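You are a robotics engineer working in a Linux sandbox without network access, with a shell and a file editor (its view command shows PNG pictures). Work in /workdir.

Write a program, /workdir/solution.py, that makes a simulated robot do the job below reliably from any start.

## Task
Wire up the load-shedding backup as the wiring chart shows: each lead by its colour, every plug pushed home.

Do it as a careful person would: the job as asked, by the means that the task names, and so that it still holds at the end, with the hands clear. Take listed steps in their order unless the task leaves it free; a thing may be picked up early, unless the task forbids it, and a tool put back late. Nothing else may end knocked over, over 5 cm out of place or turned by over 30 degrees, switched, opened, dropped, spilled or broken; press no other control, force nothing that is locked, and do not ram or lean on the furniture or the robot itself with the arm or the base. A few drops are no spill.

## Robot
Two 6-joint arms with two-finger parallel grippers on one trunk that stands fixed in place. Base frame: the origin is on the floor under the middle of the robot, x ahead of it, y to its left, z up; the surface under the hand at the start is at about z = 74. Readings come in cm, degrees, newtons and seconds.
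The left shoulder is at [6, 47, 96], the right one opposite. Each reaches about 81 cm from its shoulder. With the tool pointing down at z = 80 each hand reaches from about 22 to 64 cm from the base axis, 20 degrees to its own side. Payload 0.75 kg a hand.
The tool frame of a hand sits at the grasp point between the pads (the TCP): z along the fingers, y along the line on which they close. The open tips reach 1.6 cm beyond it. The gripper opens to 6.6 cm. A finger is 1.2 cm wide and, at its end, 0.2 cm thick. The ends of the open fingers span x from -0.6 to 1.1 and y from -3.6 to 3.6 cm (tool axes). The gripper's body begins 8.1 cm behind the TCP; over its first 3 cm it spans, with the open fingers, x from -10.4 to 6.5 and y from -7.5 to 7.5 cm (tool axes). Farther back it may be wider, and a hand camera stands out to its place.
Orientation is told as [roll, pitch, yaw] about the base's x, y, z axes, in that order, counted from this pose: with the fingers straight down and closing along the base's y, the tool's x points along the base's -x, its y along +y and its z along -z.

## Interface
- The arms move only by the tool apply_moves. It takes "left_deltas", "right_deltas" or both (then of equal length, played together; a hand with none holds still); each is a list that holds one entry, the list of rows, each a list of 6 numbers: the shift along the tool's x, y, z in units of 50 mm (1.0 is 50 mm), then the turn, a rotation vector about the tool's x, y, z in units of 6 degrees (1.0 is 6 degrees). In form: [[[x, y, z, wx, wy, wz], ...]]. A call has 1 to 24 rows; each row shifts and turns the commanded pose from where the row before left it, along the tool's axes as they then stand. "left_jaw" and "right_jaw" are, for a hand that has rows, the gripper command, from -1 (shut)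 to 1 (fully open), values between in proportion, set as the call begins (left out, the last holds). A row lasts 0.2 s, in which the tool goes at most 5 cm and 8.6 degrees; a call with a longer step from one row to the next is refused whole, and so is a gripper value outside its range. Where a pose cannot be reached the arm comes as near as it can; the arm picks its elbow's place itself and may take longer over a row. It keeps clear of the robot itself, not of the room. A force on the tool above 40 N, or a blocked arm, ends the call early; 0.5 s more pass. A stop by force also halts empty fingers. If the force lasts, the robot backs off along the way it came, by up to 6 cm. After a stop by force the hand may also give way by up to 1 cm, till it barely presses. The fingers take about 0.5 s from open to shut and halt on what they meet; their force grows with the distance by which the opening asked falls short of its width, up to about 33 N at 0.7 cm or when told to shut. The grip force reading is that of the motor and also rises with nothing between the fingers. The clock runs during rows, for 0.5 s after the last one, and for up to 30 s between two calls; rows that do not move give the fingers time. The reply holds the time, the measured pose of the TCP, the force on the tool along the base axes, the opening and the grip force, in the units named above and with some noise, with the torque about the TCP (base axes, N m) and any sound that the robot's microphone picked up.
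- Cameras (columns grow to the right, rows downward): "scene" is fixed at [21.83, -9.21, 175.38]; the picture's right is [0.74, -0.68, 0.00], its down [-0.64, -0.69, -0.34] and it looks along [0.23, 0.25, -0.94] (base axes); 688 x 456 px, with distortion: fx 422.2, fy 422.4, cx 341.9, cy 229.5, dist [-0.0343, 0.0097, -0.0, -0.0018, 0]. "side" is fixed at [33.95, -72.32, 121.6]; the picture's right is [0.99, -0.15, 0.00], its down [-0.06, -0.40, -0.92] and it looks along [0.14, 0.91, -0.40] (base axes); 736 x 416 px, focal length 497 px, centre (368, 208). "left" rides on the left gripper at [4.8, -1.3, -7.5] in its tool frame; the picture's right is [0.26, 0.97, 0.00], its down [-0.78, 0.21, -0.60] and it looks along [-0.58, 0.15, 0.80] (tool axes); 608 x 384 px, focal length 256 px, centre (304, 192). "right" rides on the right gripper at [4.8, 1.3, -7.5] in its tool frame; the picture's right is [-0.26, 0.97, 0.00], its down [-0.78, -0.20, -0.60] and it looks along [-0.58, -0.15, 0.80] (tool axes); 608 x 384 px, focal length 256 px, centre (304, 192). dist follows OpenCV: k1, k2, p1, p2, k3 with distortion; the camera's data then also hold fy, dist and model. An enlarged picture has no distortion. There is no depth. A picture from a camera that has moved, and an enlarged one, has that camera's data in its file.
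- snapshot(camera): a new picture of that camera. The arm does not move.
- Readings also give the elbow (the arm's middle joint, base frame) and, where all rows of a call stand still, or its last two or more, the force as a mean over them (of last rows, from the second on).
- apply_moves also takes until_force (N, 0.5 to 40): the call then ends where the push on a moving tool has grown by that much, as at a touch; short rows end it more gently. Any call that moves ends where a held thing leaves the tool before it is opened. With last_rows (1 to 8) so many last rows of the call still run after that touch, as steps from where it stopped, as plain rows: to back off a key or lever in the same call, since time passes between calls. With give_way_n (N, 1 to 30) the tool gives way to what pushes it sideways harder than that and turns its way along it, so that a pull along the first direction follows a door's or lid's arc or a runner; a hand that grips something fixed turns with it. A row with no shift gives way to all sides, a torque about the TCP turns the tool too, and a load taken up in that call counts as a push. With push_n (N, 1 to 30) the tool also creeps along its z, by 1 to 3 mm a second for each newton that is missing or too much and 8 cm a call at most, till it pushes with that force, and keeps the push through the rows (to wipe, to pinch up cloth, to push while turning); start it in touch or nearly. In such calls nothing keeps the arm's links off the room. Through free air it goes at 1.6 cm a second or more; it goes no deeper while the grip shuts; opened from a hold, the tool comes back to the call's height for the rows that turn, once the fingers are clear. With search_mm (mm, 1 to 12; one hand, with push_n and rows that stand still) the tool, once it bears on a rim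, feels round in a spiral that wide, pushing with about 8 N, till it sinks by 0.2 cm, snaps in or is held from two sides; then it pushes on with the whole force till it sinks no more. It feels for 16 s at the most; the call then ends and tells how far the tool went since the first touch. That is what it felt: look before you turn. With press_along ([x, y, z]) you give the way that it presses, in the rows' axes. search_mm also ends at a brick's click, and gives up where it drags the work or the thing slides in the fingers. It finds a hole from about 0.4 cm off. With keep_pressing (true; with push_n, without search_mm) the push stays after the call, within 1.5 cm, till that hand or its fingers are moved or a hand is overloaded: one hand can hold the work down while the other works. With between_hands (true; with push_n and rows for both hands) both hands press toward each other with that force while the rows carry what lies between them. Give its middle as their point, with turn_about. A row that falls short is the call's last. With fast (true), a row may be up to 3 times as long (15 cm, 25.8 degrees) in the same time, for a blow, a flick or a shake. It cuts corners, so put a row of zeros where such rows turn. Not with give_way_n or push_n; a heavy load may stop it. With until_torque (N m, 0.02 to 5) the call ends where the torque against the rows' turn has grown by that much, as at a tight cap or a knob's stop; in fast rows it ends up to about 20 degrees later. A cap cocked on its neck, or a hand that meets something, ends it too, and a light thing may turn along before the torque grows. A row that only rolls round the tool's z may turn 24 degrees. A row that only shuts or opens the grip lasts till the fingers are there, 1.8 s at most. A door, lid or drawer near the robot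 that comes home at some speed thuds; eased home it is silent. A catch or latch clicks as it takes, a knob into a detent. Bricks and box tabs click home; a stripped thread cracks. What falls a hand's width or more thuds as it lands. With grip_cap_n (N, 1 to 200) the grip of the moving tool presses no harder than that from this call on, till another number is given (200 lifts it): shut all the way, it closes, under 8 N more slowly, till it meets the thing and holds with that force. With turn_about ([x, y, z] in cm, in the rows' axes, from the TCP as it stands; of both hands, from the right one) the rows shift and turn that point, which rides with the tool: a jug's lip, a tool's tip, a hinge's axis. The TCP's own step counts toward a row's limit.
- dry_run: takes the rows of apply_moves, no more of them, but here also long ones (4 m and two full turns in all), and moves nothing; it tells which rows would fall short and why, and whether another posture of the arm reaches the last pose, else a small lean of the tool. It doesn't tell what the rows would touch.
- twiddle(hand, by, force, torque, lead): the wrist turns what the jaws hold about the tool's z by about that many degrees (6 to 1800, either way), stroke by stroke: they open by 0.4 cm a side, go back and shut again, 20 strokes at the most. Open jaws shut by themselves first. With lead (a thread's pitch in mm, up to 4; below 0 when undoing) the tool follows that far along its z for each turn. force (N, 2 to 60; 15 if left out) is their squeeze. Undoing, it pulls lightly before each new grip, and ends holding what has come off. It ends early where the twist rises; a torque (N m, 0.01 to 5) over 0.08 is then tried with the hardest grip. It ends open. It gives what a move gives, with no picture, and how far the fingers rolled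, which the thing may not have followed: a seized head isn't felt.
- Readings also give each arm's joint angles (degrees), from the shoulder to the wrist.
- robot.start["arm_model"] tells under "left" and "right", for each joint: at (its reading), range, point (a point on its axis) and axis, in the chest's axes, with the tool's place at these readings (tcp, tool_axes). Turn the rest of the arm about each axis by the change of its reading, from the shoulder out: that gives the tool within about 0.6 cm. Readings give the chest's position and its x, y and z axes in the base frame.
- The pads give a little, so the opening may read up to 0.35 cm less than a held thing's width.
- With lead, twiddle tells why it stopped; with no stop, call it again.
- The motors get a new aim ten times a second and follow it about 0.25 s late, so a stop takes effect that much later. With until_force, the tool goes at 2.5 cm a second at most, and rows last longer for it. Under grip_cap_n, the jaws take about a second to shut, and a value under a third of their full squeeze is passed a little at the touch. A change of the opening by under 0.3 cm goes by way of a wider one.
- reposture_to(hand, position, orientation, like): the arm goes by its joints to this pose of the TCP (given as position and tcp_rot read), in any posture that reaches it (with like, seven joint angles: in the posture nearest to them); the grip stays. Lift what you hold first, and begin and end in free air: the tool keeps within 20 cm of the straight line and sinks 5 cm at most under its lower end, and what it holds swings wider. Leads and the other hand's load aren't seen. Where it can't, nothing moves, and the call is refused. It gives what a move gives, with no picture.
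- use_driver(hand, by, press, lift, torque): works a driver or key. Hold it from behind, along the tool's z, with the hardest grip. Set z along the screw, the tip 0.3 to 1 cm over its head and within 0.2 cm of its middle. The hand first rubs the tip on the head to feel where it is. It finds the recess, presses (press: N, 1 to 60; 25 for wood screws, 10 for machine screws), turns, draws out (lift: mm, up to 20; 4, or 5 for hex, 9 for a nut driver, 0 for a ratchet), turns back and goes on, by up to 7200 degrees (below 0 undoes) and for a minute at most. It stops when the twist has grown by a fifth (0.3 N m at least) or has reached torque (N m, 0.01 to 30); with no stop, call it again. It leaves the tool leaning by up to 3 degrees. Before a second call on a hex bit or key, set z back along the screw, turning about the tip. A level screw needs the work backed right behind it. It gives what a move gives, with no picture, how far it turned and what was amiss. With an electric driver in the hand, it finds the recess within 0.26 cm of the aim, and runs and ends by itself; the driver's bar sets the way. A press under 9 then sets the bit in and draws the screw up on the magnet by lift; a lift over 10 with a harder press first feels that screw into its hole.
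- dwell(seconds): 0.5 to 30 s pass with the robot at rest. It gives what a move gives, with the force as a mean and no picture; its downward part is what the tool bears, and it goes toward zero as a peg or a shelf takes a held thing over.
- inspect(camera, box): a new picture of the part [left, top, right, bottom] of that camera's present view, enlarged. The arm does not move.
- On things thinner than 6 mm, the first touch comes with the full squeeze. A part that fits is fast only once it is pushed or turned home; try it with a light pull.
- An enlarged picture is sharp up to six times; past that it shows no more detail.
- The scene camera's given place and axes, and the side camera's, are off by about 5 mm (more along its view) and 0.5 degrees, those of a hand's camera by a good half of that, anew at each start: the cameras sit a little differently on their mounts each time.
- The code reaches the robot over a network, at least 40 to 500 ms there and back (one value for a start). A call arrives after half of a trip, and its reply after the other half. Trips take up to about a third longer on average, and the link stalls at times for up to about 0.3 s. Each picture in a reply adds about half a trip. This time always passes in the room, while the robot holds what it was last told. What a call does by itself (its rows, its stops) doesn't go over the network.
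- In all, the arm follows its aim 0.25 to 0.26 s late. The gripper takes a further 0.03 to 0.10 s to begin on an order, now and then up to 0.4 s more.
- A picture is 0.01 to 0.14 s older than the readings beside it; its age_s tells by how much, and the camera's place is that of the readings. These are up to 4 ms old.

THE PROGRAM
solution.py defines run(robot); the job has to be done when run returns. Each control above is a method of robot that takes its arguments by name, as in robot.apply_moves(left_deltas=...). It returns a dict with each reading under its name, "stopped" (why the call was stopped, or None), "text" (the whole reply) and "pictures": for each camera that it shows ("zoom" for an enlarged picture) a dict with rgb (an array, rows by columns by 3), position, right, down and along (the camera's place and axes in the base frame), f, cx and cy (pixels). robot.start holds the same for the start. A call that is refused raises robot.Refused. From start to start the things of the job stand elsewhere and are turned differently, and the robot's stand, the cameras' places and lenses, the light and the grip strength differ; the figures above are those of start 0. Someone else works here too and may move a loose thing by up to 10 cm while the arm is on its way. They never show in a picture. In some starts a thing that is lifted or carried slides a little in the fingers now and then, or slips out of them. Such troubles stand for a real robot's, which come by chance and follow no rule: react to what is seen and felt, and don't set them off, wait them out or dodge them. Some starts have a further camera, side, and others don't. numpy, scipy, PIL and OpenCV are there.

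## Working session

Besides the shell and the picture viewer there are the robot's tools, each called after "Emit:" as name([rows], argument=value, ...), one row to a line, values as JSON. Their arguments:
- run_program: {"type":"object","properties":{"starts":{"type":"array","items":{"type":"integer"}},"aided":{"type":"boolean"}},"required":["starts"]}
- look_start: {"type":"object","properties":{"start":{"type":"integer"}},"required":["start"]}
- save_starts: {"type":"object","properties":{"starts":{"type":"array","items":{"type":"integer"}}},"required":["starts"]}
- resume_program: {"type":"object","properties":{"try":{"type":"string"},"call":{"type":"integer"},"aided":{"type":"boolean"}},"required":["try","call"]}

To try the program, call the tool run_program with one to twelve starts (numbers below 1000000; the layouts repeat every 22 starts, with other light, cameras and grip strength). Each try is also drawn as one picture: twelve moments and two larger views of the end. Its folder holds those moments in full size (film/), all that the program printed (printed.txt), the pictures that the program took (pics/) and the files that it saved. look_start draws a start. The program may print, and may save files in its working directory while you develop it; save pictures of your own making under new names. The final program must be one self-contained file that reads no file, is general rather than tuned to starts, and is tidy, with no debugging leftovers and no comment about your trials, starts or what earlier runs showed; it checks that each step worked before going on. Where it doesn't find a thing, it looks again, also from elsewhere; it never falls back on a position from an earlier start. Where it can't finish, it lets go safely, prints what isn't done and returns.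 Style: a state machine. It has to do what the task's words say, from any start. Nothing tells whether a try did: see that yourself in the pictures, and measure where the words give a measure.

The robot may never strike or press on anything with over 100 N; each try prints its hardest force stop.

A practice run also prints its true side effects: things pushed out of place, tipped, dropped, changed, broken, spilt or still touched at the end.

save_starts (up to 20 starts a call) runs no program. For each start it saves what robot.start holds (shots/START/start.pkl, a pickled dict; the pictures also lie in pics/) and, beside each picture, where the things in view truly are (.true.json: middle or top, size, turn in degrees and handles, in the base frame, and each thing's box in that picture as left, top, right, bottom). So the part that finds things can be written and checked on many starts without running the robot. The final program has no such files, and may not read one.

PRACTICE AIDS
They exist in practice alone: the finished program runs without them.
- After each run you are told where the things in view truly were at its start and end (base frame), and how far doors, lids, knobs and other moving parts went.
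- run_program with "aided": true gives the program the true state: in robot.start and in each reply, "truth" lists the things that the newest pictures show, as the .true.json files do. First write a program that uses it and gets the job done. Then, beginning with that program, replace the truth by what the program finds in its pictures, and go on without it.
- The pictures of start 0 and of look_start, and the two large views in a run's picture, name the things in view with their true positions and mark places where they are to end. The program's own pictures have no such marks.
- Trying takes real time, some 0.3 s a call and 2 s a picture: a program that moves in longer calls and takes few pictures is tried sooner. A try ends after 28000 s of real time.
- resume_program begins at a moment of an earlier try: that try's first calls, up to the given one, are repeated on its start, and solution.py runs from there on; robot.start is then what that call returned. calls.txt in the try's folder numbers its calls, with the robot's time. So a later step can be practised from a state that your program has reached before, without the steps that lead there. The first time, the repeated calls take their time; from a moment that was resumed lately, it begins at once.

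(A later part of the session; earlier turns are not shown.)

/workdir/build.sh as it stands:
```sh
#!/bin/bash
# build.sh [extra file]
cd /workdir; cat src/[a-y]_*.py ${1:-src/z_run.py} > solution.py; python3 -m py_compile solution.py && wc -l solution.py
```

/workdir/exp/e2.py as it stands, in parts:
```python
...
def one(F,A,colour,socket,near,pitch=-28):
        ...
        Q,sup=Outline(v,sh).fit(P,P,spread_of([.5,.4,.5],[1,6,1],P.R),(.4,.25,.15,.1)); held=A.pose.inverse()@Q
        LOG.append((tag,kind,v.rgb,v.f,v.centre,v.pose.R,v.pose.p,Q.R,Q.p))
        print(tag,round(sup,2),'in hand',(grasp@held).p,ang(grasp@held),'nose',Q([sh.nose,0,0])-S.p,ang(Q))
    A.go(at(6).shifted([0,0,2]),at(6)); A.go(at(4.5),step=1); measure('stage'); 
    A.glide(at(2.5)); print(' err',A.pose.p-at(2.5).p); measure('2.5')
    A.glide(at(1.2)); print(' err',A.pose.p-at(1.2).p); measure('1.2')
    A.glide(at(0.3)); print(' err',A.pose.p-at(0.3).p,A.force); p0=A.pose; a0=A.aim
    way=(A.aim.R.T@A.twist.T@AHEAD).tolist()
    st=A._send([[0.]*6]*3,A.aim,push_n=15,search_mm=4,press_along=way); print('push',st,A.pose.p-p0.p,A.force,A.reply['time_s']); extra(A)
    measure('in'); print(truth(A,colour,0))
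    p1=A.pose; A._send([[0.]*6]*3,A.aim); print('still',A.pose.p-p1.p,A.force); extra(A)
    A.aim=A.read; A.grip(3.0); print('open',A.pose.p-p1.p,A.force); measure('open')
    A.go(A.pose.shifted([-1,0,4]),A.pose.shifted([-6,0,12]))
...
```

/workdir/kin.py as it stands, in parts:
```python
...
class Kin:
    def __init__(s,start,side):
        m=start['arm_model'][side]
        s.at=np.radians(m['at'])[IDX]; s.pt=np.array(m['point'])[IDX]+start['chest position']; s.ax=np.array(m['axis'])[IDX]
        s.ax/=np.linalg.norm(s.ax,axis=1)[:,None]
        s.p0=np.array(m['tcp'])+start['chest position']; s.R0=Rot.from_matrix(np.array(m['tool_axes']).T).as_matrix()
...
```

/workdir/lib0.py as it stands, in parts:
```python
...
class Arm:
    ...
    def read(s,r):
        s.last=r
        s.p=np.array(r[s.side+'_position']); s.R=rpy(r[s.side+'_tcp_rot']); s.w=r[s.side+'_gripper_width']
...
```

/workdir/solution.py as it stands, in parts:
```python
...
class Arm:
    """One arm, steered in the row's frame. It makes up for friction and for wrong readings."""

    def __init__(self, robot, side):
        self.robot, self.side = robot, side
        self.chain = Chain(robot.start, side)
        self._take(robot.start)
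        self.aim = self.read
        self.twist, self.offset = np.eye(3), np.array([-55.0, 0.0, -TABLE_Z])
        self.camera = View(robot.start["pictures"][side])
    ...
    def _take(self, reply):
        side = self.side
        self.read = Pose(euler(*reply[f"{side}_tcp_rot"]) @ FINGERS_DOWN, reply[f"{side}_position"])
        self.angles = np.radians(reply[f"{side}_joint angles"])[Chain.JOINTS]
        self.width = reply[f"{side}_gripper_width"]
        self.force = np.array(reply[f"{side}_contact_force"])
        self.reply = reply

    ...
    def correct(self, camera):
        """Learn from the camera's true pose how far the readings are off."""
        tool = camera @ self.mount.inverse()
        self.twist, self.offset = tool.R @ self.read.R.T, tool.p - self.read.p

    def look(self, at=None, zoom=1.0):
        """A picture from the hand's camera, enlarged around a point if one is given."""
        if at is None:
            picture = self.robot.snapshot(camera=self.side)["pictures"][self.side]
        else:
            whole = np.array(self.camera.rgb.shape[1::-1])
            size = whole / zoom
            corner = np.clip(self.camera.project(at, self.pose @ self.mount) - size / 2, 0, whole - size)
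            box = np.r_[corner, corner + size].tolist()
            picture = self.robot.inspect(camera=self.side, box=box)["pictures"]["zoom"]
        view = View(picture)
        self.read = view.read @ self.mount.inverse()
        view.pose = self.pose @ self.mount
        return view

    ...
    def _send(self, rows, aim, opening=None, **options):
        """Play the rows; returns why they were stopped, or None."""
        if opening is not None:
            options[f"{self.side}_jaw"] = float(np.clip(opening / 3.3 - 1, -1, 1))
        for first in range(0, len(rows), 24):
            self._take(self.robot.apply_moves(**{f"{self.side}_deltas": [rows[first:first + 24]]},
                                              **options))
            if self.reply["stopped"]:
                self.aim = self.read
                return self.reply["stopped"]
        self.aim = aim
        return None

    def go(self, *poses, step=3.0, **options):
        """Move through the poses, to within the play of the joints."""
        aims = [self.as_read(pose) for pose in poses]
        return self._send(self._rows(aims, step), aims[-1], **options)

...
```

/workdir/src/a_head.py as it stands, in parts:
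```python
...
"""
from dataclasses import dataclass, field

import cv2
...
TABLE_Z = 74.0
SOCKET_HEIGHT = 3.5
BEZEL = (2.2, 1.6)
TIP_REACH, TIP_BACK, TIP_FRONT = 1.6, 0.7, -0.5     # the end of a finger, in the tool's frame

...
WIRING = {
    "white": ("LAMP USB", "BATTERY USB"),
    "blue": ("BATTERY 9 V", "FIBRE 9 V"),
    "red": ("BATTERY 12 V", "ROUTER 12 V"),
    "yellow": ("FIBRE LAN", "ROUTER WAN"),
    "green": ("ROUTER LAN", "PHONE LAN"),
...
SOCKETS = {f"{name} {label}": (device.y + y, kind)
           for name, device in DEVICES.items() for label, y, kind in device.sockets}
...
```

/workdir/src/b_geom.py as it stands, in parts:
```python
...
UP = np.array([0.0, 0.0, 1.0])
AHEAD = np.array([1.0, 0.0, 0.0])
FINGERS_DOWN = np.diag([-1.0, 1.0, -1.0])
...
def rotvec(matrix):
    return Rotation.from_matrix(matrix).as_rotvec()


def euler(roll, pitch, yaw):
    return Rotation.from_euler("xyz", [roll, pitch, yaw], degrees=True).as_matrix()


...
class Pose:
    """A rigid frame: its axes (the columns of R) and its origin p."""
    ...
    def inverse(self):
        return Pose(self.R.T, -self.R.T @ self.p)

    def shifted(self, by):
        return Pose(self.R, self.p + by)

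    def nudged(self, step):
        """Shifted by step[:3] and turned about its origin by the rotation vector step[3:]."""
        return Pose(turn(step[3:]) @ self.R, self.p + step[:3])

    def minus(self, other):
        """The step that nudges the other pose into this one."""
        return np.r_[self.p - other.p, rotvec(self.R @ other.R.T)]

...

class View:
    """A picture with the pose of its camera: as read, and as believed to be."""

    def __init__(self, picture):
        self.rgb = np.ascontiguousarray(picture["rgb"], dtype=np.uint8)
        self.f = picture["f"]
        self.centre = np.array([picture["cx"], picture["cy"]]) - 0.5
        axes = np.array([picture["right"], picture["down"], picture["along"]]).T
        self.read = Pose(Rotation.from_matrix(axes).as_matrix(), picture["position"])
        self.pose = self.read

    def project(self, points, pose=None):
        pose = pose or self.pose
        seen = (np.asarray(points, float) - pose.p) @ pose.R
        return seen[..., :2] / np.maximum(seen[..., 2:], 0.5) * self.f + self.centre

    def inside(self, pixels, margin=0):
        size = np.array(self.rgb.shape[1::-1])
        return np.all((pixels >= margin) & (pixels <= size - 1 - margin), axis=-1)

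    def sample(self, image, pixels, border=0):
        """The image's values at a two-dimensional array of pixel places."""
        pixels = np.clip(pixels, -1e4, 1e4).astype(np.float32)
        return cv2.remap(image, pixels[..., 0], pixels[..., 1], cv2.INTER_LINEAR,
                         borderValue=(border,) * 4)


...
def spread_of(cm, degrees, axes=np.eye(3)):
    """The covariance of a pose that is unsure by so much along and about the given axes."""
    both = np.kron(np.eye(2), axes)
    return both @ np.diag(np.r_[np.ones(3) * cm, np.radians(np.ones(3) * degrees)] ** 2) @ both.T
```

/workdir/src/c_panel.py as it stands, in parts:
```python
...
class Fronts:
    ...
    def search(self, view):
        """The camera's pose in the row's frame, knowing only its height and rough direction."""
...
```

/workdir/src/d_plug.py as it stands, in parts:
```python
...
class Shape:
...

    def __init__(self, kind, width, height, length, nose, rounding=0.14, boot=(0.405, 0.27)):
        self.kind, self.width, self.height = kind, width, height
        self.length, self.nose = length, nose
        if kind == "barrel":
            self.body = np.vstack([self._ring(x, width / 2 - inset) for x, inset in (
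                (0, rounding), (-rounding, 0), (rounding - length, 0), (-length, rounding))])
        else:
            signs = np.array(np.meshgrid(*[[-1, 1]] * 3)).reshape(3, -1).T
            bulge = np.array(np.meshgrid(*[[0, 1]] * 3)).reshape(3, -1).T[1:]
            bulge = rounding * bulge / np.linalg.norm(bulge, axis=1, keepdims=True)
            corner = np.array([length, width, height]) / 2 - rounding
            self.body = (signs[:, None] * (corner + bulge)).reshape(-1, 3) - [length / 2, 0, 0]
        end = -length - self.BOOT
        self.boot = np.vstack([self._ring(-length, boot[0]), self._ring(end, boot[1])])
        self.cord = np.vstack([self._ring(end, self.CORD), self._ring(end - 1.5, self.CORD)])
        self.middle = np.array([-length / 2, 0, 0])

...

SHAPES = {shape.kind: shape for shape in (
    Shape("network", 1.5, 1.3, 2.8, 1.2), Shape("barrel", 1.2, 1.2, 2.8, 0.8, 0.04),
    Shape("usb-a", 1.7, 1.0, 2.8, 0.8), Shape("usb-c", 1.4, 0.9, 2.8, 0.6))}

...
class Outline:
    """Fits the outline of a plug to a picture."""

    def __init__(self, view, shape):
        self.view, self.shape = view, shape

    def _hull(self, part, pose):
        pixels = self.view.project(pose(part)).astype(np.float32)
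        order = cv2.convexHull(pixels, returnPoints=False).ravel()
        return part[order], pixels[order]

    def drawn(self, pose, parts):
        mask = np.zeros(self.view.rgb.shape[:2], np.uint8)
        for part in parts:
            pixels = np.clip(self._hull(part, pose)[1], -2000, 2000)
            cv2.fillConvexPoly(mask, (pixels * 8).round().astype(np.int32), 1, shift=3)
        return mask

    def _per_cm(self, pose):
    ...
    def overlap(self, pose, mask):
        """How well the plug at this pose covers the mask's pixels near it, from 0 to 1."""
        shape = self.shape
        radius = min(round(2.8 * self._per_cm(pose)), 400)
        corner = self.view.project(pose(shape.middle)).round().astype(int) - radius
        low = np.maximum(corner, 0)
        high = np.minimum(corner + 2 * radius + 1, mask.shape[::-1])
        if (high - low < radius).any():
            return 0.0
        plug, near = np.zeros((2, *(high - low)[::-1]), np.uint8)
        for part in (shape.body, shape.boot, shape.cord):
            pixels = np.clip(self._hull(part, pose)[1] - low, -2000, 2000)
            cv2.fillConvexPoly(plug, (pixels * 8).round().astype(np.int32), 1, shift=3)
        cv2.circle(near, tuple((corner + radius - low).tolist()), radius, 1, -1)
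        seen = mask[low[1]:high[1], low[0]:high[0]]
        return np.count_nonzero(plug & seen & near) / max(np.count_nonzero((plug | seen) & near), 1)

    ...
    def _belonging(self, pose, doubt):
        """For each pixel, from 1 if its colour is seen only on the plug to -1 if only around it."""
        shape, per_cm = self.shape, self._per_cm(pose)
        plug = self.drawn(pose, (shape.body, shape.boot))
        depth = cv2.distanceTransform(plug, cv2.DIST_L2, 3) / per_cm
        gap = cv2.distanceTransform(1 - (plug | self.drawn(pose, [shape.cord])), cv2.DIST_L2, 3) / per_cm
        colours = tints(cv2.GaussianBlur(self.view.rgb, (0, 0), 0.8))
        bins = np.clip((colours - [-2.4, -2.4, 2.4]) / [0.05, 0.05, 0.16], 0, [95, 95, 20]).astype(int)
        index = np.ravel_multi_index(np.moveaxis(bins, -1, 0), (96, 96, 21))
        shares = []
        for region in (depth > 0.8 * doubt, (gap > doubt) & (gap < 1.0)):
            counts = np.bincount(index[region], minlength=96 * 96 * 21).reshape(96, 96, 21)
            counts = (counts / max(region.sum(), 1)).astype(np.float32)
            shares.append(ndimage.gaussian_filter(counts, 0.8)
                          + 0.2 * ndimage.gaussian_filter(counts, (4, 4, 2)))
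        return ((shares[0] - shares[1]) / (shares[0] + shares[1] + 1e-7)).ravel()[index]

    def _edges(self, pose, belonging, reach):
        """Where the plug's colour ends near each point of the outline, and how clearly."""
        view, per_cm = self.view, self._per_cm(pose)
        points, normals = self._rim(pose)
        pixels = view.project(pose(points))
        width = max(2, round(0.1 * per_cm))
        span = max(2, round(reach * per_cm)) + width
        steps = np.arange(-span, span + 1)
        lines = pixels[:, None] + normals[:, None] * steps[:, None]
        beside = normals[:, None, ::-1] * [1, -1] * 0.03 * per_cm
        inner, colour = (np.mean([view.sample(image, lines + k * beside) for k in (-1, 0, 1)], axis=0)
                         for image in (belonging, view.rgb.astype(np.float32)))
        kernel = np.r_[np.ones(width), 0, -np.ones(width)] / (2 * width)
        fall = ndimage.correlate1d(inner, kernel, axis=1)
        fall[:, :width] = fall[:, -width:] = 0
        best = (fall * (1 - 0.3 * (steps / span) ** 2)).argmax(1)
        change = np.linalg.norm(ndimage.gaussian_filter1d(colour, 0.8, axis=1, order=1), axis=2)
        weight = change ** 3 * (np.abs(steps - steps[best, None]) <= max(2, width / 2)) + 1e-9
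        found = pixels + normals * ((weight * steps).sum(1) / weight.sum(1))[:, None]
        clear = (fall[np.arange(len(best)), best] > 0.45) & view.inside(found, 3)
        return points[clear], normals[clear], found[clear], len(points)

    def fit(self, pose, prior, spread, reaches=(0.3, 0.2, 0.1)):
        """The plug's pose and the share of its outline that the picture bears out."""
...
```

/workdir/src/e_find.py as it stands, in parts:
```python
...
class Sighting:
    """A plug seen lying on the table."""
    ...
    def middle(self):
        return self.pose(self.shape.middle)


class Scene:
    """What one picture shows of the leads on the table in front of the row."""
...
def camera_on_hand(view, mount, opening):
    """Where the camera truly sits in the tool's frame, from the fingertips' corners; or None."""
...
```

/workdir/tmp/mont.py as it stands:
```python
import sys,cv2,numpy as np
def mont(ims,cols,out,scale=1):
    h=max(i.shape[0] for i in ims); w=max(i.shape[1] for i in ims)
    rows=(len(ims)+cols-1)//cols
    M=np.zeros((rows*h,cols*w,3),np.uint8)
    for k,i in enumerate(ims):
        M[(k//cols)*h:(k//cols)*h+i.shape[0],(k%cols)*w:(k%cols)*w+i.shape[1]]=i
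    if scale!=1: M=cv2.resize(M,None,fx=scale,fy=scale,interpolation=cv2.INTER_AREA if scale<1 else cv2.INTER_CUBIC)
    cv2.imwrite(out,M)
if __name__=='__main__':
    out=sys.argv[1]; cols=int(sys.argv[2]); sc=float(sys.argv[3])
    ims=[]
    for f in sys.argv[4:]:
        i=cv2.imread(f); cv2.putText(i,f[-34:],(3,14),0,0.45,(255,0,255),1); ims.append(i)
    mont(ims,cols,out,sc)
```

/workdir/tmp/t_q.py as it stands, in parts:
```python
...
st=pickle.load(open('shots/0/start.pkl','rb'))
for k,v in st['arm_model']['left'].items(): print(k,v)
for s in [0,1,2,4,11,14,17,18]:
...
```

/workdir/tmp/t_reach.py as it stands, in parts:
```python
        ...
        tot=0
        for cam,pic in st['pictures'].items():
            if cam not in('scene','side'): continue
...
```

View /workdir/tmp/o.png

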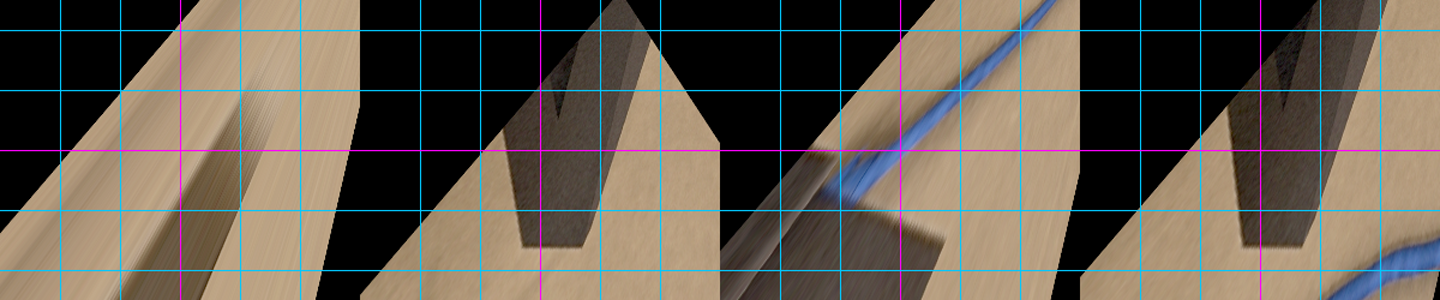

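```bash
cd /workdir
python3 - <<'E'
s=open('src/a_head.py').read()
s=s.replace("1.6, 0.7, -0.5 ","1.6, 0.7, -0.3 ")
s=s.replace("from dataclasses import dataclass, field\n","from dataclasses import dataclass\n")
open('src/a_head.py','w').write(s)

s=open('src/b_geom.py').read()
s=s.replace('''class View:''','''def tool_at(point, pitch, heading=0.0):
    """A hand whose fingers lean forward from straight down by minus the pitch."""
    return Pose(euler(0, pitch, heading) @ FINGERS_DOWN, point)


class View:''')
open('src/b_geom.py','w').write(s)

s=open('src/d_plug.py').read()
s=s.replace('''

SHAPES =''','''
    def grasp(self, pitch, behind=0.8):
        """The hand's pose in the plug's frame: fingertips just off the table, behind the front."""
        R = tool_at(np.zeros(3), pitch).R
        corners = np.array([[TIP_FRONT, 0, TIP_REACH], [TIP_BACK, 0, TIP_REACH]]) @ R.T
        return Pose(R, [-behind - corners[:, 0].max(), 0, 0.06 - self.height / 2 - corners[:, 2].min()])


SHAPES =''')
s=s.replace('''    """Fits the outline of a plug to a picture."""

    def __init__(self, view, shape):
        self.view, self.shape = view, shape
''','''    """Fits the outline of a plug to a picture, leaving out what a given solid in front hides."""

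    def __init__(self, view, shape, in_front=None):
        self.view, self.shape = view, shape
        self.open = np.ones(view.rgb.shape[:2], np.uint8)
        if in_front is not None:
            self.open -= view.silhouette(in_front)
''')
s=s.replace('''        mask = np.zeros(self.view.rgb.shape[:2], np.uint8)
        for part in parts:
            pixels = np.clip(self._hull(part, pose)[1], -2000, 2000)
            cv2.fillConvexPoly(mask, (pixels * 8).round().astype(np.int32), 1, shift=3)
        return mask
''','''        return np.max([self.view.silhouette(pose(part)) for part in parts], axis=0)
''')
s=s.replace('''        cv2.circle(near, tuple((corner + radius - low).tolist()), radius, 1, -1)
''','''        cv2.circle(near, tuple((corner + radius - low).tolist()), radius, 1, -1)
        near &= self.open[low[1]:high[1], low[0]:high[0]]
''')
s=s.replace("for region in (depth > 0.8 * doubt,","for region in ((depth > 0.8 * doubt) & (self.open > 0),")
s=s.replace('''        pixels = view.project(pose(points))
        width =''','''        pixels = view.project(pose(points))
        shown = view.sample(self.open, pixels[None], 1)[0] > 0
        points, normals, pixels = points[shown], normals[shown], pixels[shown]
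        if not shown.any():
            return points, normals, pixels, 0
        width =''')
open('src/d_plug.py','w').write(s)
s=open('src/b_geom.py').read()
s=s.replace('''    def sample(self''','''    def silhouette(self, corners):
        """A mask of the pixels that the convex solid with these corners covers."""
        pixels = (np.clip(self.project(corners), -3000, 3000) * 8).round().astype(np.int32)
        mask = np.zeros(self.rgb.shape[:2], np.uint8)
        return cv2.fillConvexPoly(mask, cv2.convexHull(pixels), 1, shift=3)

    def sample(self''')
open('src/b_geom.py','w').write(s)
E
cat > src/f_arm.py <<'E'

# ---------------------------------------------------------------------------- the arms

class Setback(Exception):
    """A step did not work as it should."""


class Arm:
    """One arm, steered in the row's frame. It makes up for friction and for wrong readings."""

    def __init__(self, robot, side):
        self.robot, self.side = robot, side
        self.outward = 1 if side == "left" else -1
        self._take(robot.start)
        self.aim = self.read
        self.twist, self.offset = np.eye(3), np.array([-55.0, 0.0, -TABLE_Z])
        self.camera = View(robot.start["pictures"][side])
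        self.mount = self.eye = self.read.inverse() @ self.camera.read
        self._measure_links(robot.start["arm_model"][side], robot.start["chest position"])

    def _measure_links(self, model, chest):
        shoulder, elbow, wrist = np.array(model["point"])[[1, 3, 5]]
        self.shoulder = shoulder + chest
        self.upper_arm, self.forearm, self.hand = (
            np.linalg.norm(link) for link in (elbow - shoulder, wrist - elbow, model["tcp"] - wrist))
        lean = np.degrees(np.arccos((elbow - shoulder)[2] / self.upper_arm))
        self.most_lean = lean + model["range"][1][1] - model["at"][1]

    def _take(self, reply):
        side = self.side
        self.read = Pose(euler(*reply[f"{side}_tcp_rot"]) @ FINGERS_DOWN, reply[f"{side}_position"])
        self.angles = np.array(reply[f"{side}_joint angles"])
        self.width = reply[f"{side}_gripper_width"]
        self.reply = reply

    # ---- where the hand is

    @property
    def pose(self):
        return Pose(self.twist @ self.read.R, self.read.p + self.offset)

    def as_read(self, pose):
        return Pose(self.twist.T @ pose.R, pose.p - self.offset)

    def correct(self, camera):
        """Learn from the camera's true pose how far the readings are off."""
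        tool = camera @ self.eye.inverse()
        self.twist, self.offset = tool.R @ self.read.R.T, tool.p - self.read.p

    def reaches(self, pose, spare=7.0):
        """Whether the shoulder has so many degrees to spare with the hand at this pose."""
        span = self.as_read(pose)([0, 0, -self.hand]) - self.shoulder
        length = np.linalg.norm(span)
        cosine = (self.upper_arm ** 2 + length ** 2 - self.forearm ** 2) / (2 * self.upper_arm * length)
        if cosine > 1 or np.linalg.norm(span[:2]) < 14:
            return False
        return np.degrees(np.arccos(span[2] / length) - np.arccos(cosine)) < self.most_lean - spare

    def upright(self, point, heading=0.0):
        """The hand at a point, as steep as it reaches: that keeps the wrist off its dead point."""
        poses = [tool_at(point, pitch, heading) for pitch in (-8, -16, -24, -32, -40, -48)]
        return next((pose for pose in poses if self.reaches(pose, 3)), poses[-1])

    def near_finger(self):
        """The corners of the finger on the camera's side, which hides a part of what it holds."""
        inner = self.width / 2 - 0.03
        corners = [(x, y, TIP_REACH + 0.04) for x in (TIP_FRONT, TIP_BACK + 0.05) for y in (inner, inner + 0.3)]
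        corners += [(x, y, TIP_REACH - 6) for x in (-1.3, 2.15) for y in (inner, inner + 3.5)]
        return self.pose(np.array(corners) * [1, np.sign(self.eye.p[1]), 1])

    def look(self, at=None, zoom=1.0):
        """A picture from the hand's camera, enlarged around a point if one is given."""
        if at is None:
            picture = self.robot.snapshot(camera=self.side)["pictures"][self.side]
        else:
            whole = np.array(self.camera.rgb.shape[1::-1])
            size = whole / zoom
            corner = np.clip(self.camera.project(at, self.pose @ self.eye) - size / 2, 0, whole - size)
            box = np.r_[corner, corner + size].tolist()
            picture = self.robot.inspect(camera=self.side, box=box)["pictures"]["zoom"]
        view = View(picture)
        self.read = view.read @ self.mount.inverse()
        view.pose = self.pose @ self.eye
        return view

    # ---- moving

    def _send(self, aims, opening=None, **options):
        """Command one row for each aim; returns why the rows were stopped, or None."""
        if opening is not None:
            options[f"{self.side}_jaw"] = float(np.clip(opening / 3.3 - 1, -1, 1))
        for first in range(0, len(aims), 24):
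            rows = []
            for aim in aims[first:first + 24]:
                step = self.aim.inverse() @ aim
                rows.append(np.r_[step.p / 5, np.degrees(rotvec(step.R)) / 6].tolist())
                self.aim = aim
            self._take(self.robot.apply_moves(**{f"{self.side}_deltas": [rows]}, **options))
            if self.reply["stopped"]:
                self.aim = self.read
                return self.reply["stopped"]
        return None

    @staticmethod
    def _count(step, pace):
        return int(max(np.linalg.norm(step[:3]) / pace, np.degrees(np.linalg.norm(step[3:])) / 6)) + 1

    def _follow(self, aims, **options):
        stopped = self._send(aims, **options)
        if stopped:
            raise Setback(f"the {self.side} arm was {stopped}")
        miss = self.aim.minus(self.read)
        if np.linalg.norm(miss[:3]) > 3.0 or np.linalg.norm(miss[3:]) > np.radians(9):
            raise Setback(f"the {self.side} arm fell short of its goal")

    def go(self, *poses, pace=3.0, **options):
        """Move through the poses, to within the play of the joints."""
        aims = [self.aim]
        for pose in poses:
            step = self.as_read(pose).minus(aims[-1])
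            count, start = self._count(step, pace), aims[-1]
            aims += [start.nudged(step * (k + 1) / count) for k in range(count)]
        self._follow(aims[1:], **options)

    def glide(self, pose):
        """Ease on in the direction of the last move, so that friction keeps the lag as it is."""
        step = self.as_read(pose).minus(self.read)
        shares = np.linspace(0, 1, self._count(step, 0.4) + 4)[1:]
        self._follow([self.aim.nudged(step * share * (2 - share)) for share in shares])

    def grip(self, opening):
        self._follow([self.aim] * 4, opening=opening)

    def press(self, direction, force, search=None):
        """Push along a direction, feeling round for a hole if asked; True if something snapped in."""
        options = {"search_mm": search} if search else {}
        along = self.aim.R.T @ self.twist.T @ direction
        self._send([self.aim] * (3 if search else 12), push_n=force, press_along=along.tolist(), **options)
        return any(sound in self.reply["text"] for sound in ("heard: snap", "heard: click"))

    def unwind(self):
        """Take the usual posture again if the wrist has gone through its dead point."""
        waist, shoulder, _, elbow, roll, bend, _ = self.angles.tolist()
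        if bend < 0 or abs(roll) > 110:
            angles = Rotation.from_matrix(self.aim.R @ FINGERS_DOWN).as_euler("xyz", degrees=True)
            self._take(self.robot.reposture_to(
                hand=self.side, position=self.aim.p.tolist(), orientation=angles.tolist(),
                like=[waist, shoulder, 0, elbow, 0, 45, waist]))
E
cat > src/g_job.py <<'E'

# ---------------------------------------------------------------------------- the job

PITCHES = (-28, -33, -38, -43)
TRAVEL_Z, CARRY_Z = 12.0, 7.5
CLEARANCE = 1.1     # by how much the fingers open wider than a plug


def seat(socket):
    """The pose of a plug that is home in the socket."""
    return Pose(np.eye(3), [0, SOCKETS[socket][0], SOCKET_HEIGHT])


@dataclass
class Errand:
    """One trip of one plug: to its socket, or only to a better place on the table."""
    plug: Sighting
    socket: str
    arm: Arm = None
    pitch: float = PITCHES[0]
    place: Pose = None
    held: Pose = None
    pushes: int = 0

    @property
    def shape(self):
        return self.plug.shape


class Job:
    """The state machine. Each state does one step, checks it and returns the next state."""

    def __init__(self, robot):
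        self.robot = robot
        self.fronts = Fronts()
        self.arms = [Arm(robot, side) for side in ("left", "right")]
        self.loose = {colour: [] for colour in WIRING}
        self.home = set()
        self.troubles = dict.fromkeys(WIRING, 0)
        self.errand = None
        self.active = None

    # ---- what is known

    def empty_sockets(self, colour):
        return [socket for socket in WIRING[colour] if socket not in self.home]

    def open_leads(self):
        return [colour for colour in WIRING if self.empty_sockets(colour) and self.troubles[colour] < 8]

    def missing(self):
        return [colour for colour in self.open_leads()
                if len(self.loose[colour]) < len(self.empty_sockets(colour))]

    def sight(self, scene, colour):
        """The loose plugs of a colour in a picture; they replace what was known of them."""
        view = scene.view
        seated = [view.project(seat(socket)([-1.4, 0, 0])) for socket in WIRING[colour] if socket in self.home]
        seen = [plug for plug in scene.plugs(colour)
                if all(np.linalg.norm(view.project(plug.middle) - pixel)
                       > 1.5 * view.f / np.linalg.norm(plug.middle - view.pose.p) for pixel in seated)]
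        older = [old for old in self.loose[colour]
                 if all(np.linalg.norm(old.middle - new.middle) > 4.5 for new in seen)]
        self.loose[colour] = (seen + older)[:len(self.empty_sockets(colour))]
        return seen

    def forget(self, plug):
        self.loose[plug.colour] = [other for other in self.loose[plug.colour] if other is not plug]

    def take_bearings(self, arm, view, spread=spread_of(0.8, 2.0), reaches=(1.2, 0.4, 0.2)):
        """Correct the arm's readings by the fronts in a picture; returns the doubt that is left."""
        camera, covariance, agreeing = self.fronts.fit(view, view.pose, spread, reaches)
        if agreeing < 6:
            return None
        arm.correct(camera)
        view.pose = camera
        return covariance

    # ---- moves that several states share

    def use(self, arm):
        """Make this the working arm, with the other one out of its way."""
        if self.active not in (None, arm):
            self.park(self.active)
        self.active = arm

    def rise(self, arm, opening=None):
        """Up to travelling height, clear of the devices."""
        here = arm.pose
        goal = np.array([min(here.p[0], -9.0), here.p[1], max(here.p[2], TRAVEL_Z)])
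        lifted = here.shifted(UP * np.clip(8.0 - here.p[2], 0, None))
        arm.go(lifted, arm.upright(goal), opening=opening)
        arm.unwind()

    def park(self, arm):
        self.rise(arm)
        arm.go(tool_at([-22, 36 * arm.outward + arm.offset[1], 24], -8))

    def travel(self, arm, pose, opening):
        """Bring an empty hand to a pose from above."""
        self.use(arm)
        above = np.array([min(pose.p[0], -9.0), pose.p[1], max(pose.p[2], TRAVEL_Z)])
        arm.go(arm.upright(above, wrap(pose.heading + 180)), pose, opening=opening)

    def place_tool(self, arm, point, distance, pitch):
        """The hand's pose that shows a point of the table in the camera's free view."""
        hand = tool_at(np.zeros(3), pitch, 12 * arm.outward)
        sight = hand.R @ [-np.sin(np.radians(13)), 0, np.cos(np.radians(13))]
        return hand.shifted(point - distance * sight - hand(arm.eye.p))

    # ---- the states

    def find_row(self):
        """Each arm learns where its camera sits on the hand and where the row of devices is."""
        for arm in self.arms:
            arm.go(tool_at([-24, 34 * arm.outward, 24], 0), opening=6.6)
        for arm in self.arms:
            eyes = []
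            for y in (34, 29, 39, 24, 44):
                arm.go(tool_at([-24, y * arm.outward, 24], 0))
                view = arm.look(arm.pose([TIP_BACK, 0, TIP_REACH]), 2.2)
                eye = camera_on_hand(view, arm.mount, arm.width)
                if eye and any(np.linalg.norm(eye.p - other.p) < 0.1 for other in eyes):
                    arm.eye = eye
                    break
                eyes += [eye] if eye else []
            else:
                raise GiveUp(f"the {arm.side} camera does not show the fingertips")
        for arm in self.arms:
            self.use(arm)
            for x, y, pitch in ((-21, 20, -45), (-27, 14, -48), (-18, 28, -40), (-27, 30, -55)):
                arm.go(tool_at([x, y * arm.outward, 18], pitch))
                camera, _, agreeing = self.fronts.search(arm.look())
                if agreeing >= 25:
                    arm.correct(camera)
                    break
            else:
                raise GiveUp(f"the {arm.side} camera does not show the row of devices")
        return self.survey

    def survey(self):
        """Look over the table, place by place, till every loose plug has been seen."""
        for x, pitch in ((-11, -14), (-19, -4), (-5, -24), (-26, 4)):
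            for arm in sorted(self.arms, key=lambda arm: arm is not self.active):
                for y in (12, 34):
                    if not self.missing():
                        return self.choose
                    self.use(arm)
                    point = np.array([x, y * arm.outward + arm.offset[1], 0])
                    self.rise(arm, opening=6.6)
                    arm.go(self.place_tool(arm, point, 29, pitch))
                    view = arm.look()
                    self.take_bearings(arm, view)
                    scene = Scene(view)
                    for colour in self.open_leads():
                        self.sight(scene, colour)
        for colour in self.missing():
            self.troubles[colour] += 3
            print(f"A {colour} plug is nowhere to be seen.")
        return self.choose

    def choose(self):
        """The next plug: left plug to left socket, in an order that doesn't cross the lead."""
        if not self.open_leads():
            return self.check
        if self.missing():
            return self.survey
        colour = min(self.open_leads(), key=self.lead_rank)
        plugs = sorted(self.loose[colour], key=lambda plug: -plug.middle[1])
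        pairs = list(zip(plugs, self.empty_sockets(colour)))
        if len(pairs) == 2:
            spans = (SOCKETS[pairs[0][1]][0] - plugs[1].middle[1], plugs[0].middle[1] - SOCKETS[pairs[1][1]][0])
            pairs.sort(key=lambda pair: abs(spans[pair[0] is plugs[1]] - 20))
        self.errand = Errand(*pairs[0])
        return self.locate

    def lead_rank(self, colour):
        order = ("blue", "white", "red", "green", "yellow")
        return self.troubles[colour] // 2, -len(self.loose[colour]) % 2 == 0, order.index(colour)

    def plan(self, errand):
        """Which arm takes the plug, how steeply, and whether it can go straight to the socket."""
        plug, shape, target = errand.plug, errand.shape, seat(errand.socket)
        lying = shape.lying(plug.middle, plug.pose.heading)
        arms = sorted(self.arms, key=lambda arm: np.linalg.norm(arm.as_read(target).p - arm.shoulder))
        for pitch in PITCHES:
            grasp = shape.grasp(pitch)
            for arm in arms:
                if arm.reaches(lying @ grasp) and arm.reaches(target @ grasp):
                    errand.arm, errand.pitch, errand.place = arm, pitch, None
                    return
        errand.place = shape.lying(np.array([-14.0, arms[0].offset[1] + 2 * arms[0].outward]), 0)
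        for pitch in PITCHES:
            grasp = shape.grasp(pitch)
            if arms[1].reaches(lying @ grasp) and arms[1].reaches(errand.place @ grasp):
                errand.arm, errand.pitch = arms[1], pitch
                return
        raise Setback(f"no hand reaches the {plug.colour} plug")

    def locate(self):
        """Hover over the plug and see exactly how it lies now."""
        errand = self.errand
        for _ in range(3):
            self.plan(errand)
            arm, old = errand.arm, errand.plug
            hover = (errand.shape.lying(old.middle, old.pose.heading)
                     @ errand.shape.grasp(errand.pitch)).shifted(6.5 * UP)
            self.travel(arm, hover, 6.6)
            scene = Scene(arm.look(old.middle, 1.4))
            self.forget(old)
            seen = self.sight(scene, old.colour)
            if not seen:
                self.rise(arm)
                return self.survey
            errand.plug = plug = min(seen, key=lambda plug: np.linalg.norm(plug.middle - old.middle))
            if (np.linalg.norm((plug.middle - old.middle)[:2]) < 2.5
                    and abs(wrap(plug.pose.heading - old.pose.heading)) < 20):
                arm.offset[2] -= plug.middle[2] - plug.shape.height / 2
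                fitting = [socket for socket in self.empty_sockets(plug.colour)
                           if SOCKETS[socket][1] == plug.shape.kind]
                if errand.socket in fitting:
                    return self.pick
                if not fitting:
                    break
                errand.socket = fitting[0]
            self.rise(arm)
        raise Setback(f"the {errand.plug.colour} plug is not seen well enough")

    def pick(self):
        """Slide the fingers down beside the plug, looking once more on the way, and shut them."""
        errand = self.errand
        arm, plug, shape = errand.arm, errand.plug, errand.shape
        lying, grasp = shape.lying(plug.middle, plug.pose.heading), shape.grasp(errand.pitch)
        back = -(lying @ grasp).R[:, 2]
        arm.go((lying @ grasp).shifted(5.0 * back), opening=shape.width + CLEARANCE)
        arm.go((lying @ grasp).shifted(3.6 * back), pace=0.5)
        arm.glide((lying @ grasp).shifted(1.9 * back))
        outline = Outline(arm.look(lying(shape.middle), 2.5), shape, arm.near_finger())
        seen, support = outline.fit(lying, lying, spread_of([0.6, 0.6, 0.5], [2, 2, 8]), (0.5, 0.3, 0.2, 0.1))
        if support < 0.6:
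            raise Setback(f"the {plug.colour} plug no longer lies where it was seen")
        arm.offset[2] -= seen(shape.middle)[2] - shape.height / 2
        lying = shape.lying(seen(shape.middle), seen.heading)
        arm.glide((lying @ grasp).shifted(0.7 * back))
        arm.glide(lying @ grasp)
        arm.grip(0)
        self.forget(plug)
        errand.held = arm.pose.inverse() @ lying
        errand.held = Pose(grasp.inverse().R, errand.held.p * [1, 0, 1])
        if not self.holds():
            raise Setback(f"the fingers shut to {arm.width} cm, which is not the {plug.colour} plug")
        return self.carry

    def holds(self):
        return abs(self.errand.arm.width + 0.12 - self.errand.shape.width) < 0.16

    def hand_for(self, gap):
        """The hand's pose that puts the held plug's nose so far in front of its socket."""
        errand = self.errand
        return seat(errand.socket).shifted(-(gap + errand.shape.nose) * AHEAD) @ errand.held.inverse()

    def carry(self):
        """Lift the plug and bring it over the other leads to its socket or its new place."""
        errand = self.errand
        arm, here = errand.arm, errand.arm.pose
        heading = wrap(here.heading + 180)
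        goal = errand.place @ errand.held.inverse() if errand.place else self.hand_for(6.5)
        drawn = here.shifted(-1.5 * euler(0, 0, heading)[:, 0] + 2.5 * UP)
        arm.go(here.shifted(1.5 * UP), drawn, arm.upright([min(drawn.p[0], -8), drawn.p[1], CARRY_Z], heading),
               arm.upright([goal.p[0], goal.p[1], CARRY_Z]), goal.shifted(1.5 * UP), pace=2.0)
        if not self.holds():
            raise Setback(f"the {errand.plug.colour} plug slipped out of the fingers")
        return self.put_down if errand.place else self.align

    def put_down(self):
        """Lay the held plug on the table and let go."""
        errand = self.errand
        arm, goal = errand.arm, errand.place @ errand.held.inverse()
        arm.go(goal.shifted(1.2 * UP), pace=1.0)
        arm.glide(goal.shifted(0.1 * UP))
        arm.grip(errand.shape.width + CLEARANCE)
        errand.held = None
        self.loose[errand.plug.colour].insert(0, Sighting(errand.plug.colour, errand.shape, errand.place, 1))
        self.rise(arm)
        return self.choose

    def measure_hold(self):
        """Find the hand's true pose by the fronts, and how the plug sits in the fingers."""
        errand = self.errand
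        arm, shape = errand.arm, errand.shape
        doubt = self.take_bearings(arm, arm.look())
        if doubt is None:
            raise Setback(f"the front of {errand.socket} is not seen")
        expected = arm.pose @ errand.held
        view = arm.look(expected(shape.middle), 3)
        expected = arm.pose @ errand.held
        outline = Outline(view, shape, arm.near_finger())
        spread = spread_of([0.3, 0.04, 0.2], [0.7, 4, 0.7], expected.R)
        pose, support = outline.fit(expected, expected, spread, (0.3, 0.2, 0.1))
        if support < 0.6:
            raise Setback(f"the {errand.plug.colour} plug is not seen between the fingers")
        errand.held = arm.pose.inverse() @ pose
        return pose([shape.nose, 0, 0]) - seat(errand.socket).p

    def align(self):
        """Bring the nose up to the hole in a few legs, measuring between them."""
        arm = self.errand.arm
        arm.go(self.hand_for(6.0), self.hand_for(4.5), pace=0.8)
        self.measure_hold()
        arm.glide(self.hand_for(2.8))
        arm.glide(self.hand_for(1.5))
        self.measure_hold()
        arm.glide(self.hand_for(0.7))
        arm.glide(self.hand_for(0.2))
        return self.push

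    def push(self):
        """Push the plug in till it snaps home."""
        errand = self.errand
        arm = errand.arm
        errand.pushes += 1
        if arm.press(AHEAD, 20, 4 + 2 * errand.pushes):
            return self.release
        depth = self.measure_hold()[0]
        if depth > 0.25 and (arm.press(AHEAD, 30, 2) or self.measure_hold()[0] > errand.shape.nose - 0.1):
            return self.release
        arm.aim = arm.read
        arm.go(arm.pose.shifted(-2.5 * AHEAD), self.hand_for(6.5).shifted(0.5 * UP), pace=0.8)
        if errand.pushes == 3:
            raise Setback(f"the {errand.plug.colour} plug does not go into {errand.socket}")
        return self.align

    def gap_at(self, arm, socket):
        """How far the plug in a socket stands off the front, as seen now; None if it has none."""
        shape, home = SHAPES[SOCKETS[socket][1]], seat(socket)
        self.take_bearings(arm, arm.look())
        outline = Outline(arm.look(home(shape.middle), 3), shape)
        spread = spread_of([0.5, 0.07, 0.07], [3, 2, 2])
        pose, support = outline.fit(home, home, spread, (0.4, 0.3, 0.2, 0.1))
        return -pose.p[0] if support > 0.6 else None

    def release(self):
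        """Let go, draw back and see that the plug stays home."""
        errand = self.errand
        arm = errand.arm
        arm.aim = arm.read
        arm.grip(errand.shape.width + CLEARANCE)
        errand.held = None
        arm.go(arm.pose.shifted([-0.7, 0, 2.0]), arm.pose.shifted([-2.0, 0, 4.0]), pace=1.0)
        arm.grip(6.6)
        gap = self.gap_at(arm, errand.socket)
        self.home.add(errand.socket)
        self.rise(arm)
        return self.choose

    def recover(self):
        """After a setback: lay down what the hand holds, rise and choose afresh."""
        errand, arm = self.errand, self.active
        arm.aim = arm.read
        if errand:
            self.troubles[errand.plug.colour] += 1
        if errand and errand.held:
            here = arm.pose
            if here.p[2] > 3 and arm.width > 0.3:
                errand.place = errand.shape.lying(np.array([min(here.p[0], -11), here.p[1]]), 0)
                arm.go(here.shifted([errand.place.p[0] - 2 - here.p[0], 0, 0]), pace=1.0)
                return self.put_down
            arm.grip(errand.shape.width + CLEARANCE)
            errand.held = None
        self.rise(arm)
        return self.choose

    def check(self):
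        return self.finish

    def finish(self):
        """Hands clear, and a word on whatever is left."""
        self.park(self.active)
        return None

    def work(self):
        state = self.find_row
        for _ in range(300):
            try:
                state = state()
            except Setback as setback:
                print(f"Setback: {setback}.")
                state = self.recover
            if state is None:
                break
        for colour in WIRING:
            for socket in self.empty_sockets(colour):
                print(f"Not done: the {colour} lead is not plugged into {socket}.")


class GiveUp(Exception):
    """The job cannot go on."""
E
cat > src/z_run.py <<'E'


def run(robot):
    Job(robot).work()
E
cat > exp/dbg.py <<'E'

# ---- development only
import sys as _sys
_sys.path.insert(0,'/workdir/exp')
import hooks as _h
def run(robot):
    _h.run(globals(),robot)
E
cat > exp/hooks.py <<'E'
import numpy as np, cv2, pickle, os, functools
from scipy.spatial.transform import Rotation
def run(G,robot,**kw):
    np.set_printoptions(suppress=True,precision=2,linewidth=200)
    Job,Arm,Outline,Fronts=G['Job'],G['Arm'],G['Outline'],G['Fronts']
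    os.makedirs('dbg',exist_ok=True); st={'n':0,'state':'','calls':0}; LOG=[]
    f2=lambda a:'['+' '.join('%.2f'%v for v in a)+']'
    f1=lambda a:'['+' '.join('%.1f'%v for v in a)+']'
    ang=lambda P:Rotation.from_matrix(P.R).as_euler('xyz',degrees=True)
    def wrap(cls,name):
        def deco(g):
            f=getattr(cls,name); setattr(cls,name,functools.wraps(f)(lambda *a,**k:g(f,*a,**k)))
        return deco
    for name in [n for n,v in vars(Job).items() if callable(v) and v.__code__.co_argcount==1 and n not in('work','__init__','holds','missing','open_leads','measure_hold')]:
        def g(f,self,name=name):
            st['state']=name; e=self.errand; t=max(a.reply['time_s'] for a in self.arms)
            if name in('locate',) : print(f'== {e.plug.colour} -> {e.socket} at',f1(e.plug.middle[:2]),'h %.0f'%e.plug.pose.heading,'t',t,'call',st['calls'])
            elif name=='pick': print(' pick',e.arm.side,e.pitch,'at',f1(e.plug.middle[:2]),'h %.0f sc %.2f'%(e.plug.pose.heading,e.plug.score),e.socket,'SHIFT to '+f1(e.place.p[:2]) if e.place else '','pic',st['n'])
            elif name not in('choose','align','carry','push','release'): print('--',name,'t',t,'pic',st['n'])
            return f(self)
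        wrap(Job,name)(g)
    @wrap(Arm,'look')
    def _(f,self,*a,**k):
        v=f(self,*a,**k); st['n']+=1; st['calls']+=1; v.n=st['n']; v.im=np.ascontiguousarray(v.rgb[...,::-1]).copy()
        cv2.putText(v.im,f"{v.n} {st['state']} {self.side}",(3,14),0,.5,(255,0,255)); cv2.imwrite(f'dbg/{v.n:03d}.jpg',v.im)
        LOG.append(dict(n=v.n,state=st['state'],side=self.side,rgb=cv2.imencode('.png',v.rgb)[1],f=v.f,c=v.centre,R=v.pose.R,p=v.pose.p,tR=self.pose.R,tp=self.pose.p,w=self.width,q=self.angles,fits=[]))
        return v
    @wrap(Outline,'fit')
    def _(f,self,pose,prior,spread,*a,**k):
        P,s=f(self,pose,prior,spread,*a,**k); v=self.view
        LOG[v.n-1]['fits'].append((self.shape.kind,pose.R,pose.p,P.R,P.p,s,v.pose.R,v.pose.p))
        if s>.45 or st['state'] not in('survey','locate'):
            for part in (self.shape.body,self.shape.boot): cv2.polylines(v.im,[(self._hull(part,P)[1]*16).round().astype(np.int32)],True,(255,0,255),1,cv2.LINE_AA,4)
            cv2.putText(v.im,'%.2f'%s,tuple((v.project(P.p)+[15,0]).astype(int).tolist()),0,.45,(255,255,0)); cv2.imwrite(f'dbg/{v.n:03d}.jpg',v.im)
        st['sup']=s; st['fit']=P
        return P,s
    @wrap(Fronts,'fit')
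    def _(f,self,*a,**k):
        r=f(self,*a,**k); st['panel']=r[2]; return r
    @wrap(Job,'measure_hold')
    def _(f,self,*a,**k):
        e=self.errand; r=f(self,*a,**k); d=e.shape.grasp(e.pitch)@e.held
        print('   hold n%d s%.2f'%(st['panel'],st['sup']),f2(d.p),'pitch %.0f'%ang(d)[1],'nose',f2(r),f1(ang(e.arm.pose@e.held)),'pic',st['n']); return r
    @wrap(Job,'gap_at')
    def _(f,self,arm,socket,*a,**k):
        r=f(self,arm,socket,*a,**k); print('   gap',socket,r if r is None else '%.2f'%r,'n%d s%.2f'%(st['panel'],st['sup']),'pic',st['n']); return r
    @wrap(Arm,'press')
    def _(f,self,*a,**k):
        j=st['job']; e0=self.pose.p-j.hand_for(0).p; p0=self.pose.p; t0=self.reply['time_s']; r=f(self,*a,**k)
        print('   press',a[1:],'from',f2(e0),'went',f2(self.pose.p-p0),'SNAP' if r else 'no','%.0fs'%(self.reply['time_s']-t0),'q45',self.angles[4:6],'' if r else (self.reply['stopped'] or '')[28:90],[l for l in self.reply['text'].split('\n') if 'heard' in l and 'snap' not in l] or ''); return r
    @wrap(Arm,'_send')
    def _(f,self,aims,*a,**k):
        r=f(self,aims,*a,**k); st['calls']+=(len(aims)+23)//24
        h=[l for l in self.reply['text'].split('\n') if 'heard' in l]
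        if h and 'push_n' not in k: print('   !!',st['state'],h)
        return r
    st['job']=j=Job(robot)
    try: j.work()
    finally: print('END t',max(a.reply['time_s'] for a in j.arms),'pics',st['n']); pickle.dump(LOG,open('log.pkl','wb'))
E
./build.sh exp/dbg.py
```

```text
1179 solution.py
```

Emit:
run_program(starts=[2])

```text
start 2: the program ran to its end; ended at 977 s after 621 calls; force stops 0; side effects: none; picture: runs/016_start2/film.png
truly, at the start (base frame, cm): blue lead middle [31.6, 32.7, 74.4]; blue plug middle [44.4, 34.4, 74.6], turned -106.0 degrees; blue plug middle [40.2, 22.2, 74.6], turned -124.0 degrees; white lead middle [34.7, 21.9, 74.2]; white plug middle [44.3, 30.4, 74.4], turned -70.0 degrees; white plug middle [46.7, 20.9, 74.5], turned -72.0 degrees; red lead middle [34.6, -3.5, 74.2]; red plug middle [41.0, 7.3, 74.6], turned -52.0 degrees; red plug middle [46.6, 0.0, 74.6], turned -52.0 degrees; green lead middle [30.6, -16.3, 74.3]; green plug middle [42.2, -11.2, 74.6], turned -87.0 degrees; green plug middle [42.6, -20.4, 74.6], turned -87.0 degrees; yellow lead middle [31.8, -29.6, 74.3]; yellow plug middle [43.5, -24.6, 74.6], turned -88.0 degrees; yellow plug middle [43.7, -33.8, 74.6], turned -88.0 degrees
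truly, at the end (base frame, cm): blue lead middle [31.6, 32.7, 74.4]; blue plug middle [44.4, 34.4, 74.6], turned -106.0 degrees; blue plug middle [40.2, 22.2, 74.6], turned -124.0 degrees; white lead middle [34.7, 21.9, 74.2]; white plug middle [44.3, 30.4, 74.4], turned -70.0 degrees; white plug middle [46.7, 20.9, 74.5], turned -72.0 degrees; red lead middle [34.6, -3.5, 74.2]; red plug middle [41.0, 7.3, 74.6], turned -52.0 degrees; red plug middle [46.6, 0.0, 74.6], turned -52.0 degrees; green lead middle [30.6, -16.3, 74.3]; green plug middle [42.2, -11.2, 74.6], turned -87.0 degrees; green plug middle [42.6, -20.4, 74.6], turned -87.0 degrees; yellow lead middle [31.8, -29.6, 74.3]; yellow plug middle [43.5, -24.6, 74.6], turned -88.0 degrees; yellow plug middle [43.7, -33.8, 74.6], turned -88.0 degrees
rvey t 767.6 pic 162
== blue -> FIBRE 9 V at [-13.1 24.8] h -32 t 770.1 call 489
-- survey t 777.2 pic 164
== blue -> FIBRE 9 V at [-13.1 24.8] h -32 t 779.8 call 495
-- survey t 786.5 pic 166
== blue -> FIBRE 9 V at [-13.3 24.6] h -32 t 789.2 call 501
-- survey t 796.3 pic 168
== blue -> FIBRE 9 V at [-13.2 24.7] h -32 t 798.9 call 507
-- survey t 805.6 pic 170
== blue -> FIBRE 9 V at [-13.1 24.8] h -33 t 808.1 call 513
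-- survey t 814.7 pic 172
== blue -> FIBRE 9 V at [-13.1 24.8] h -32 t 817.3 call 519
-- survey t 823.9 pic 174
== blue -> FIBRE 9 V at [-13.1 24.8] h -33 t 826.5 call 525
-- survey t 833.0 pic 176
== blue -> FIBRE 9 V at [-13.2 24.7] h -33 t 835.5 call 531
-- survey t 842.5 pic 178
== blue -> FIBRE 9 V at [-13.2 24.7] h -32 t 845.0 call 537
-- survey t 851.9 pic 180
== blue -> FIBRE 9 V at [-13.1 24.7] h -34 t 854.5 call 543
-- survey t 861.5 pic 182
== blue -> FIBRE 9 V at [-13.1 24.7] h -33 t 864.1 call 549
-- survey t 870.6 pic 184
== blue -> FIBRE 9 V at [-13.1 24.8] h -33 t 873.2 call 555
-- survey t 879.9 pic 186
== blue -> FIBRE 9 V at [-13.1 24.7] h -32 t 882.5 call 561
-- survey t 889.6 pic 188
== blue -> FIBRE 9 V at [-13.0 24.8] h -33 t 892.1 call 567
-- survey t 898.9 pic 190
== blue -> FIBRE 9 V at [-13.2 24.6] h -33 t 901.5 call 573
-- survey t 908.1 pic 192
== blue -> FIBRE 9 V at [-13.2 24.7] h -32 t 910.6 call 579
-- survey t 917.4 pic 194
== blue -> FIBRE 9 V at [-13.2 24.8] h -33 t 920.0 call 585
-- survey t 926.9 pic 196
== blue -> FIBRE 9 V at [-13.2 24.6] h -31 t 929.5 call 591
-- survey t 936.4 pic 198
== blue -> FIBRE 9 V at [-13.2 24.7] h -32 t 938.9 call 597
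-- survey t 945.5 pic 200
== blue -> FIBRE 9 V at [-13.1 24.8] h -32 t 948.1 call 603
-- survey t 954.8 pic 202
== blue -> FIBRE 9 V at [-13.2 24.7] h -31 t 957.4 call 609
-- survey t 964.4 pic 204
== blue -> FIBRE 9 V at [-13.1 24.7] h -33 t 967.0 call 615
-- survey t 973.7 pic 206
Not done: the white lead is not plugged into LAMP USB.
Not done: the white lead is not plugged into BATTERY USB.
Not done: the blue lead is not plugged into BATTERY 9 V.
Not done: the blue lead is not plugged into FIBRE 9 V.
Not done: the red lead is not plugged into BATTERY 12 V.
Not done: the red lead is not plugged into ROUTER 12 V.
Not done: the yellow lead is not plugged into FIBRE LAN.
Not done: the yellow lead is not plugged into ROUTER WAN.
Not done: the green lead is not plugged into ROUTER LAN.
Not done: the green lead is not plugged into PHONE LAN.
END t 976.4 pics 207
```

```bash
cd /workdir && head -8 runs/016_start2/printed.txt && ls runs/016_start2/dbg | head -3 && python3 tmp/mont.py tmp/o.png 2 0.8 runs/016_start2/dbg/00[789].jpg runs/016_start2/dbg/01[012].jpg
```

```text
-- find_row t 0.0 pic 0
-- survey t 18.2 pic 6
== blue -> FIBRE 9 V at [-13.1 24.7] h -32 t 36.3 call 27
-- survey t 43.5 pic 10
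== blue -> FIBRE 9 V at [-13.1 24.8] h -33 t 46.1 call 33
-- survey t 53.5 pic 12
== blue -> FIBRE 9 V at [-13.2 24.8] h -33 t 56.0 call 39
-- survey t 63.2 pic 14
001.jpg
002.jpg
003.jpg
```

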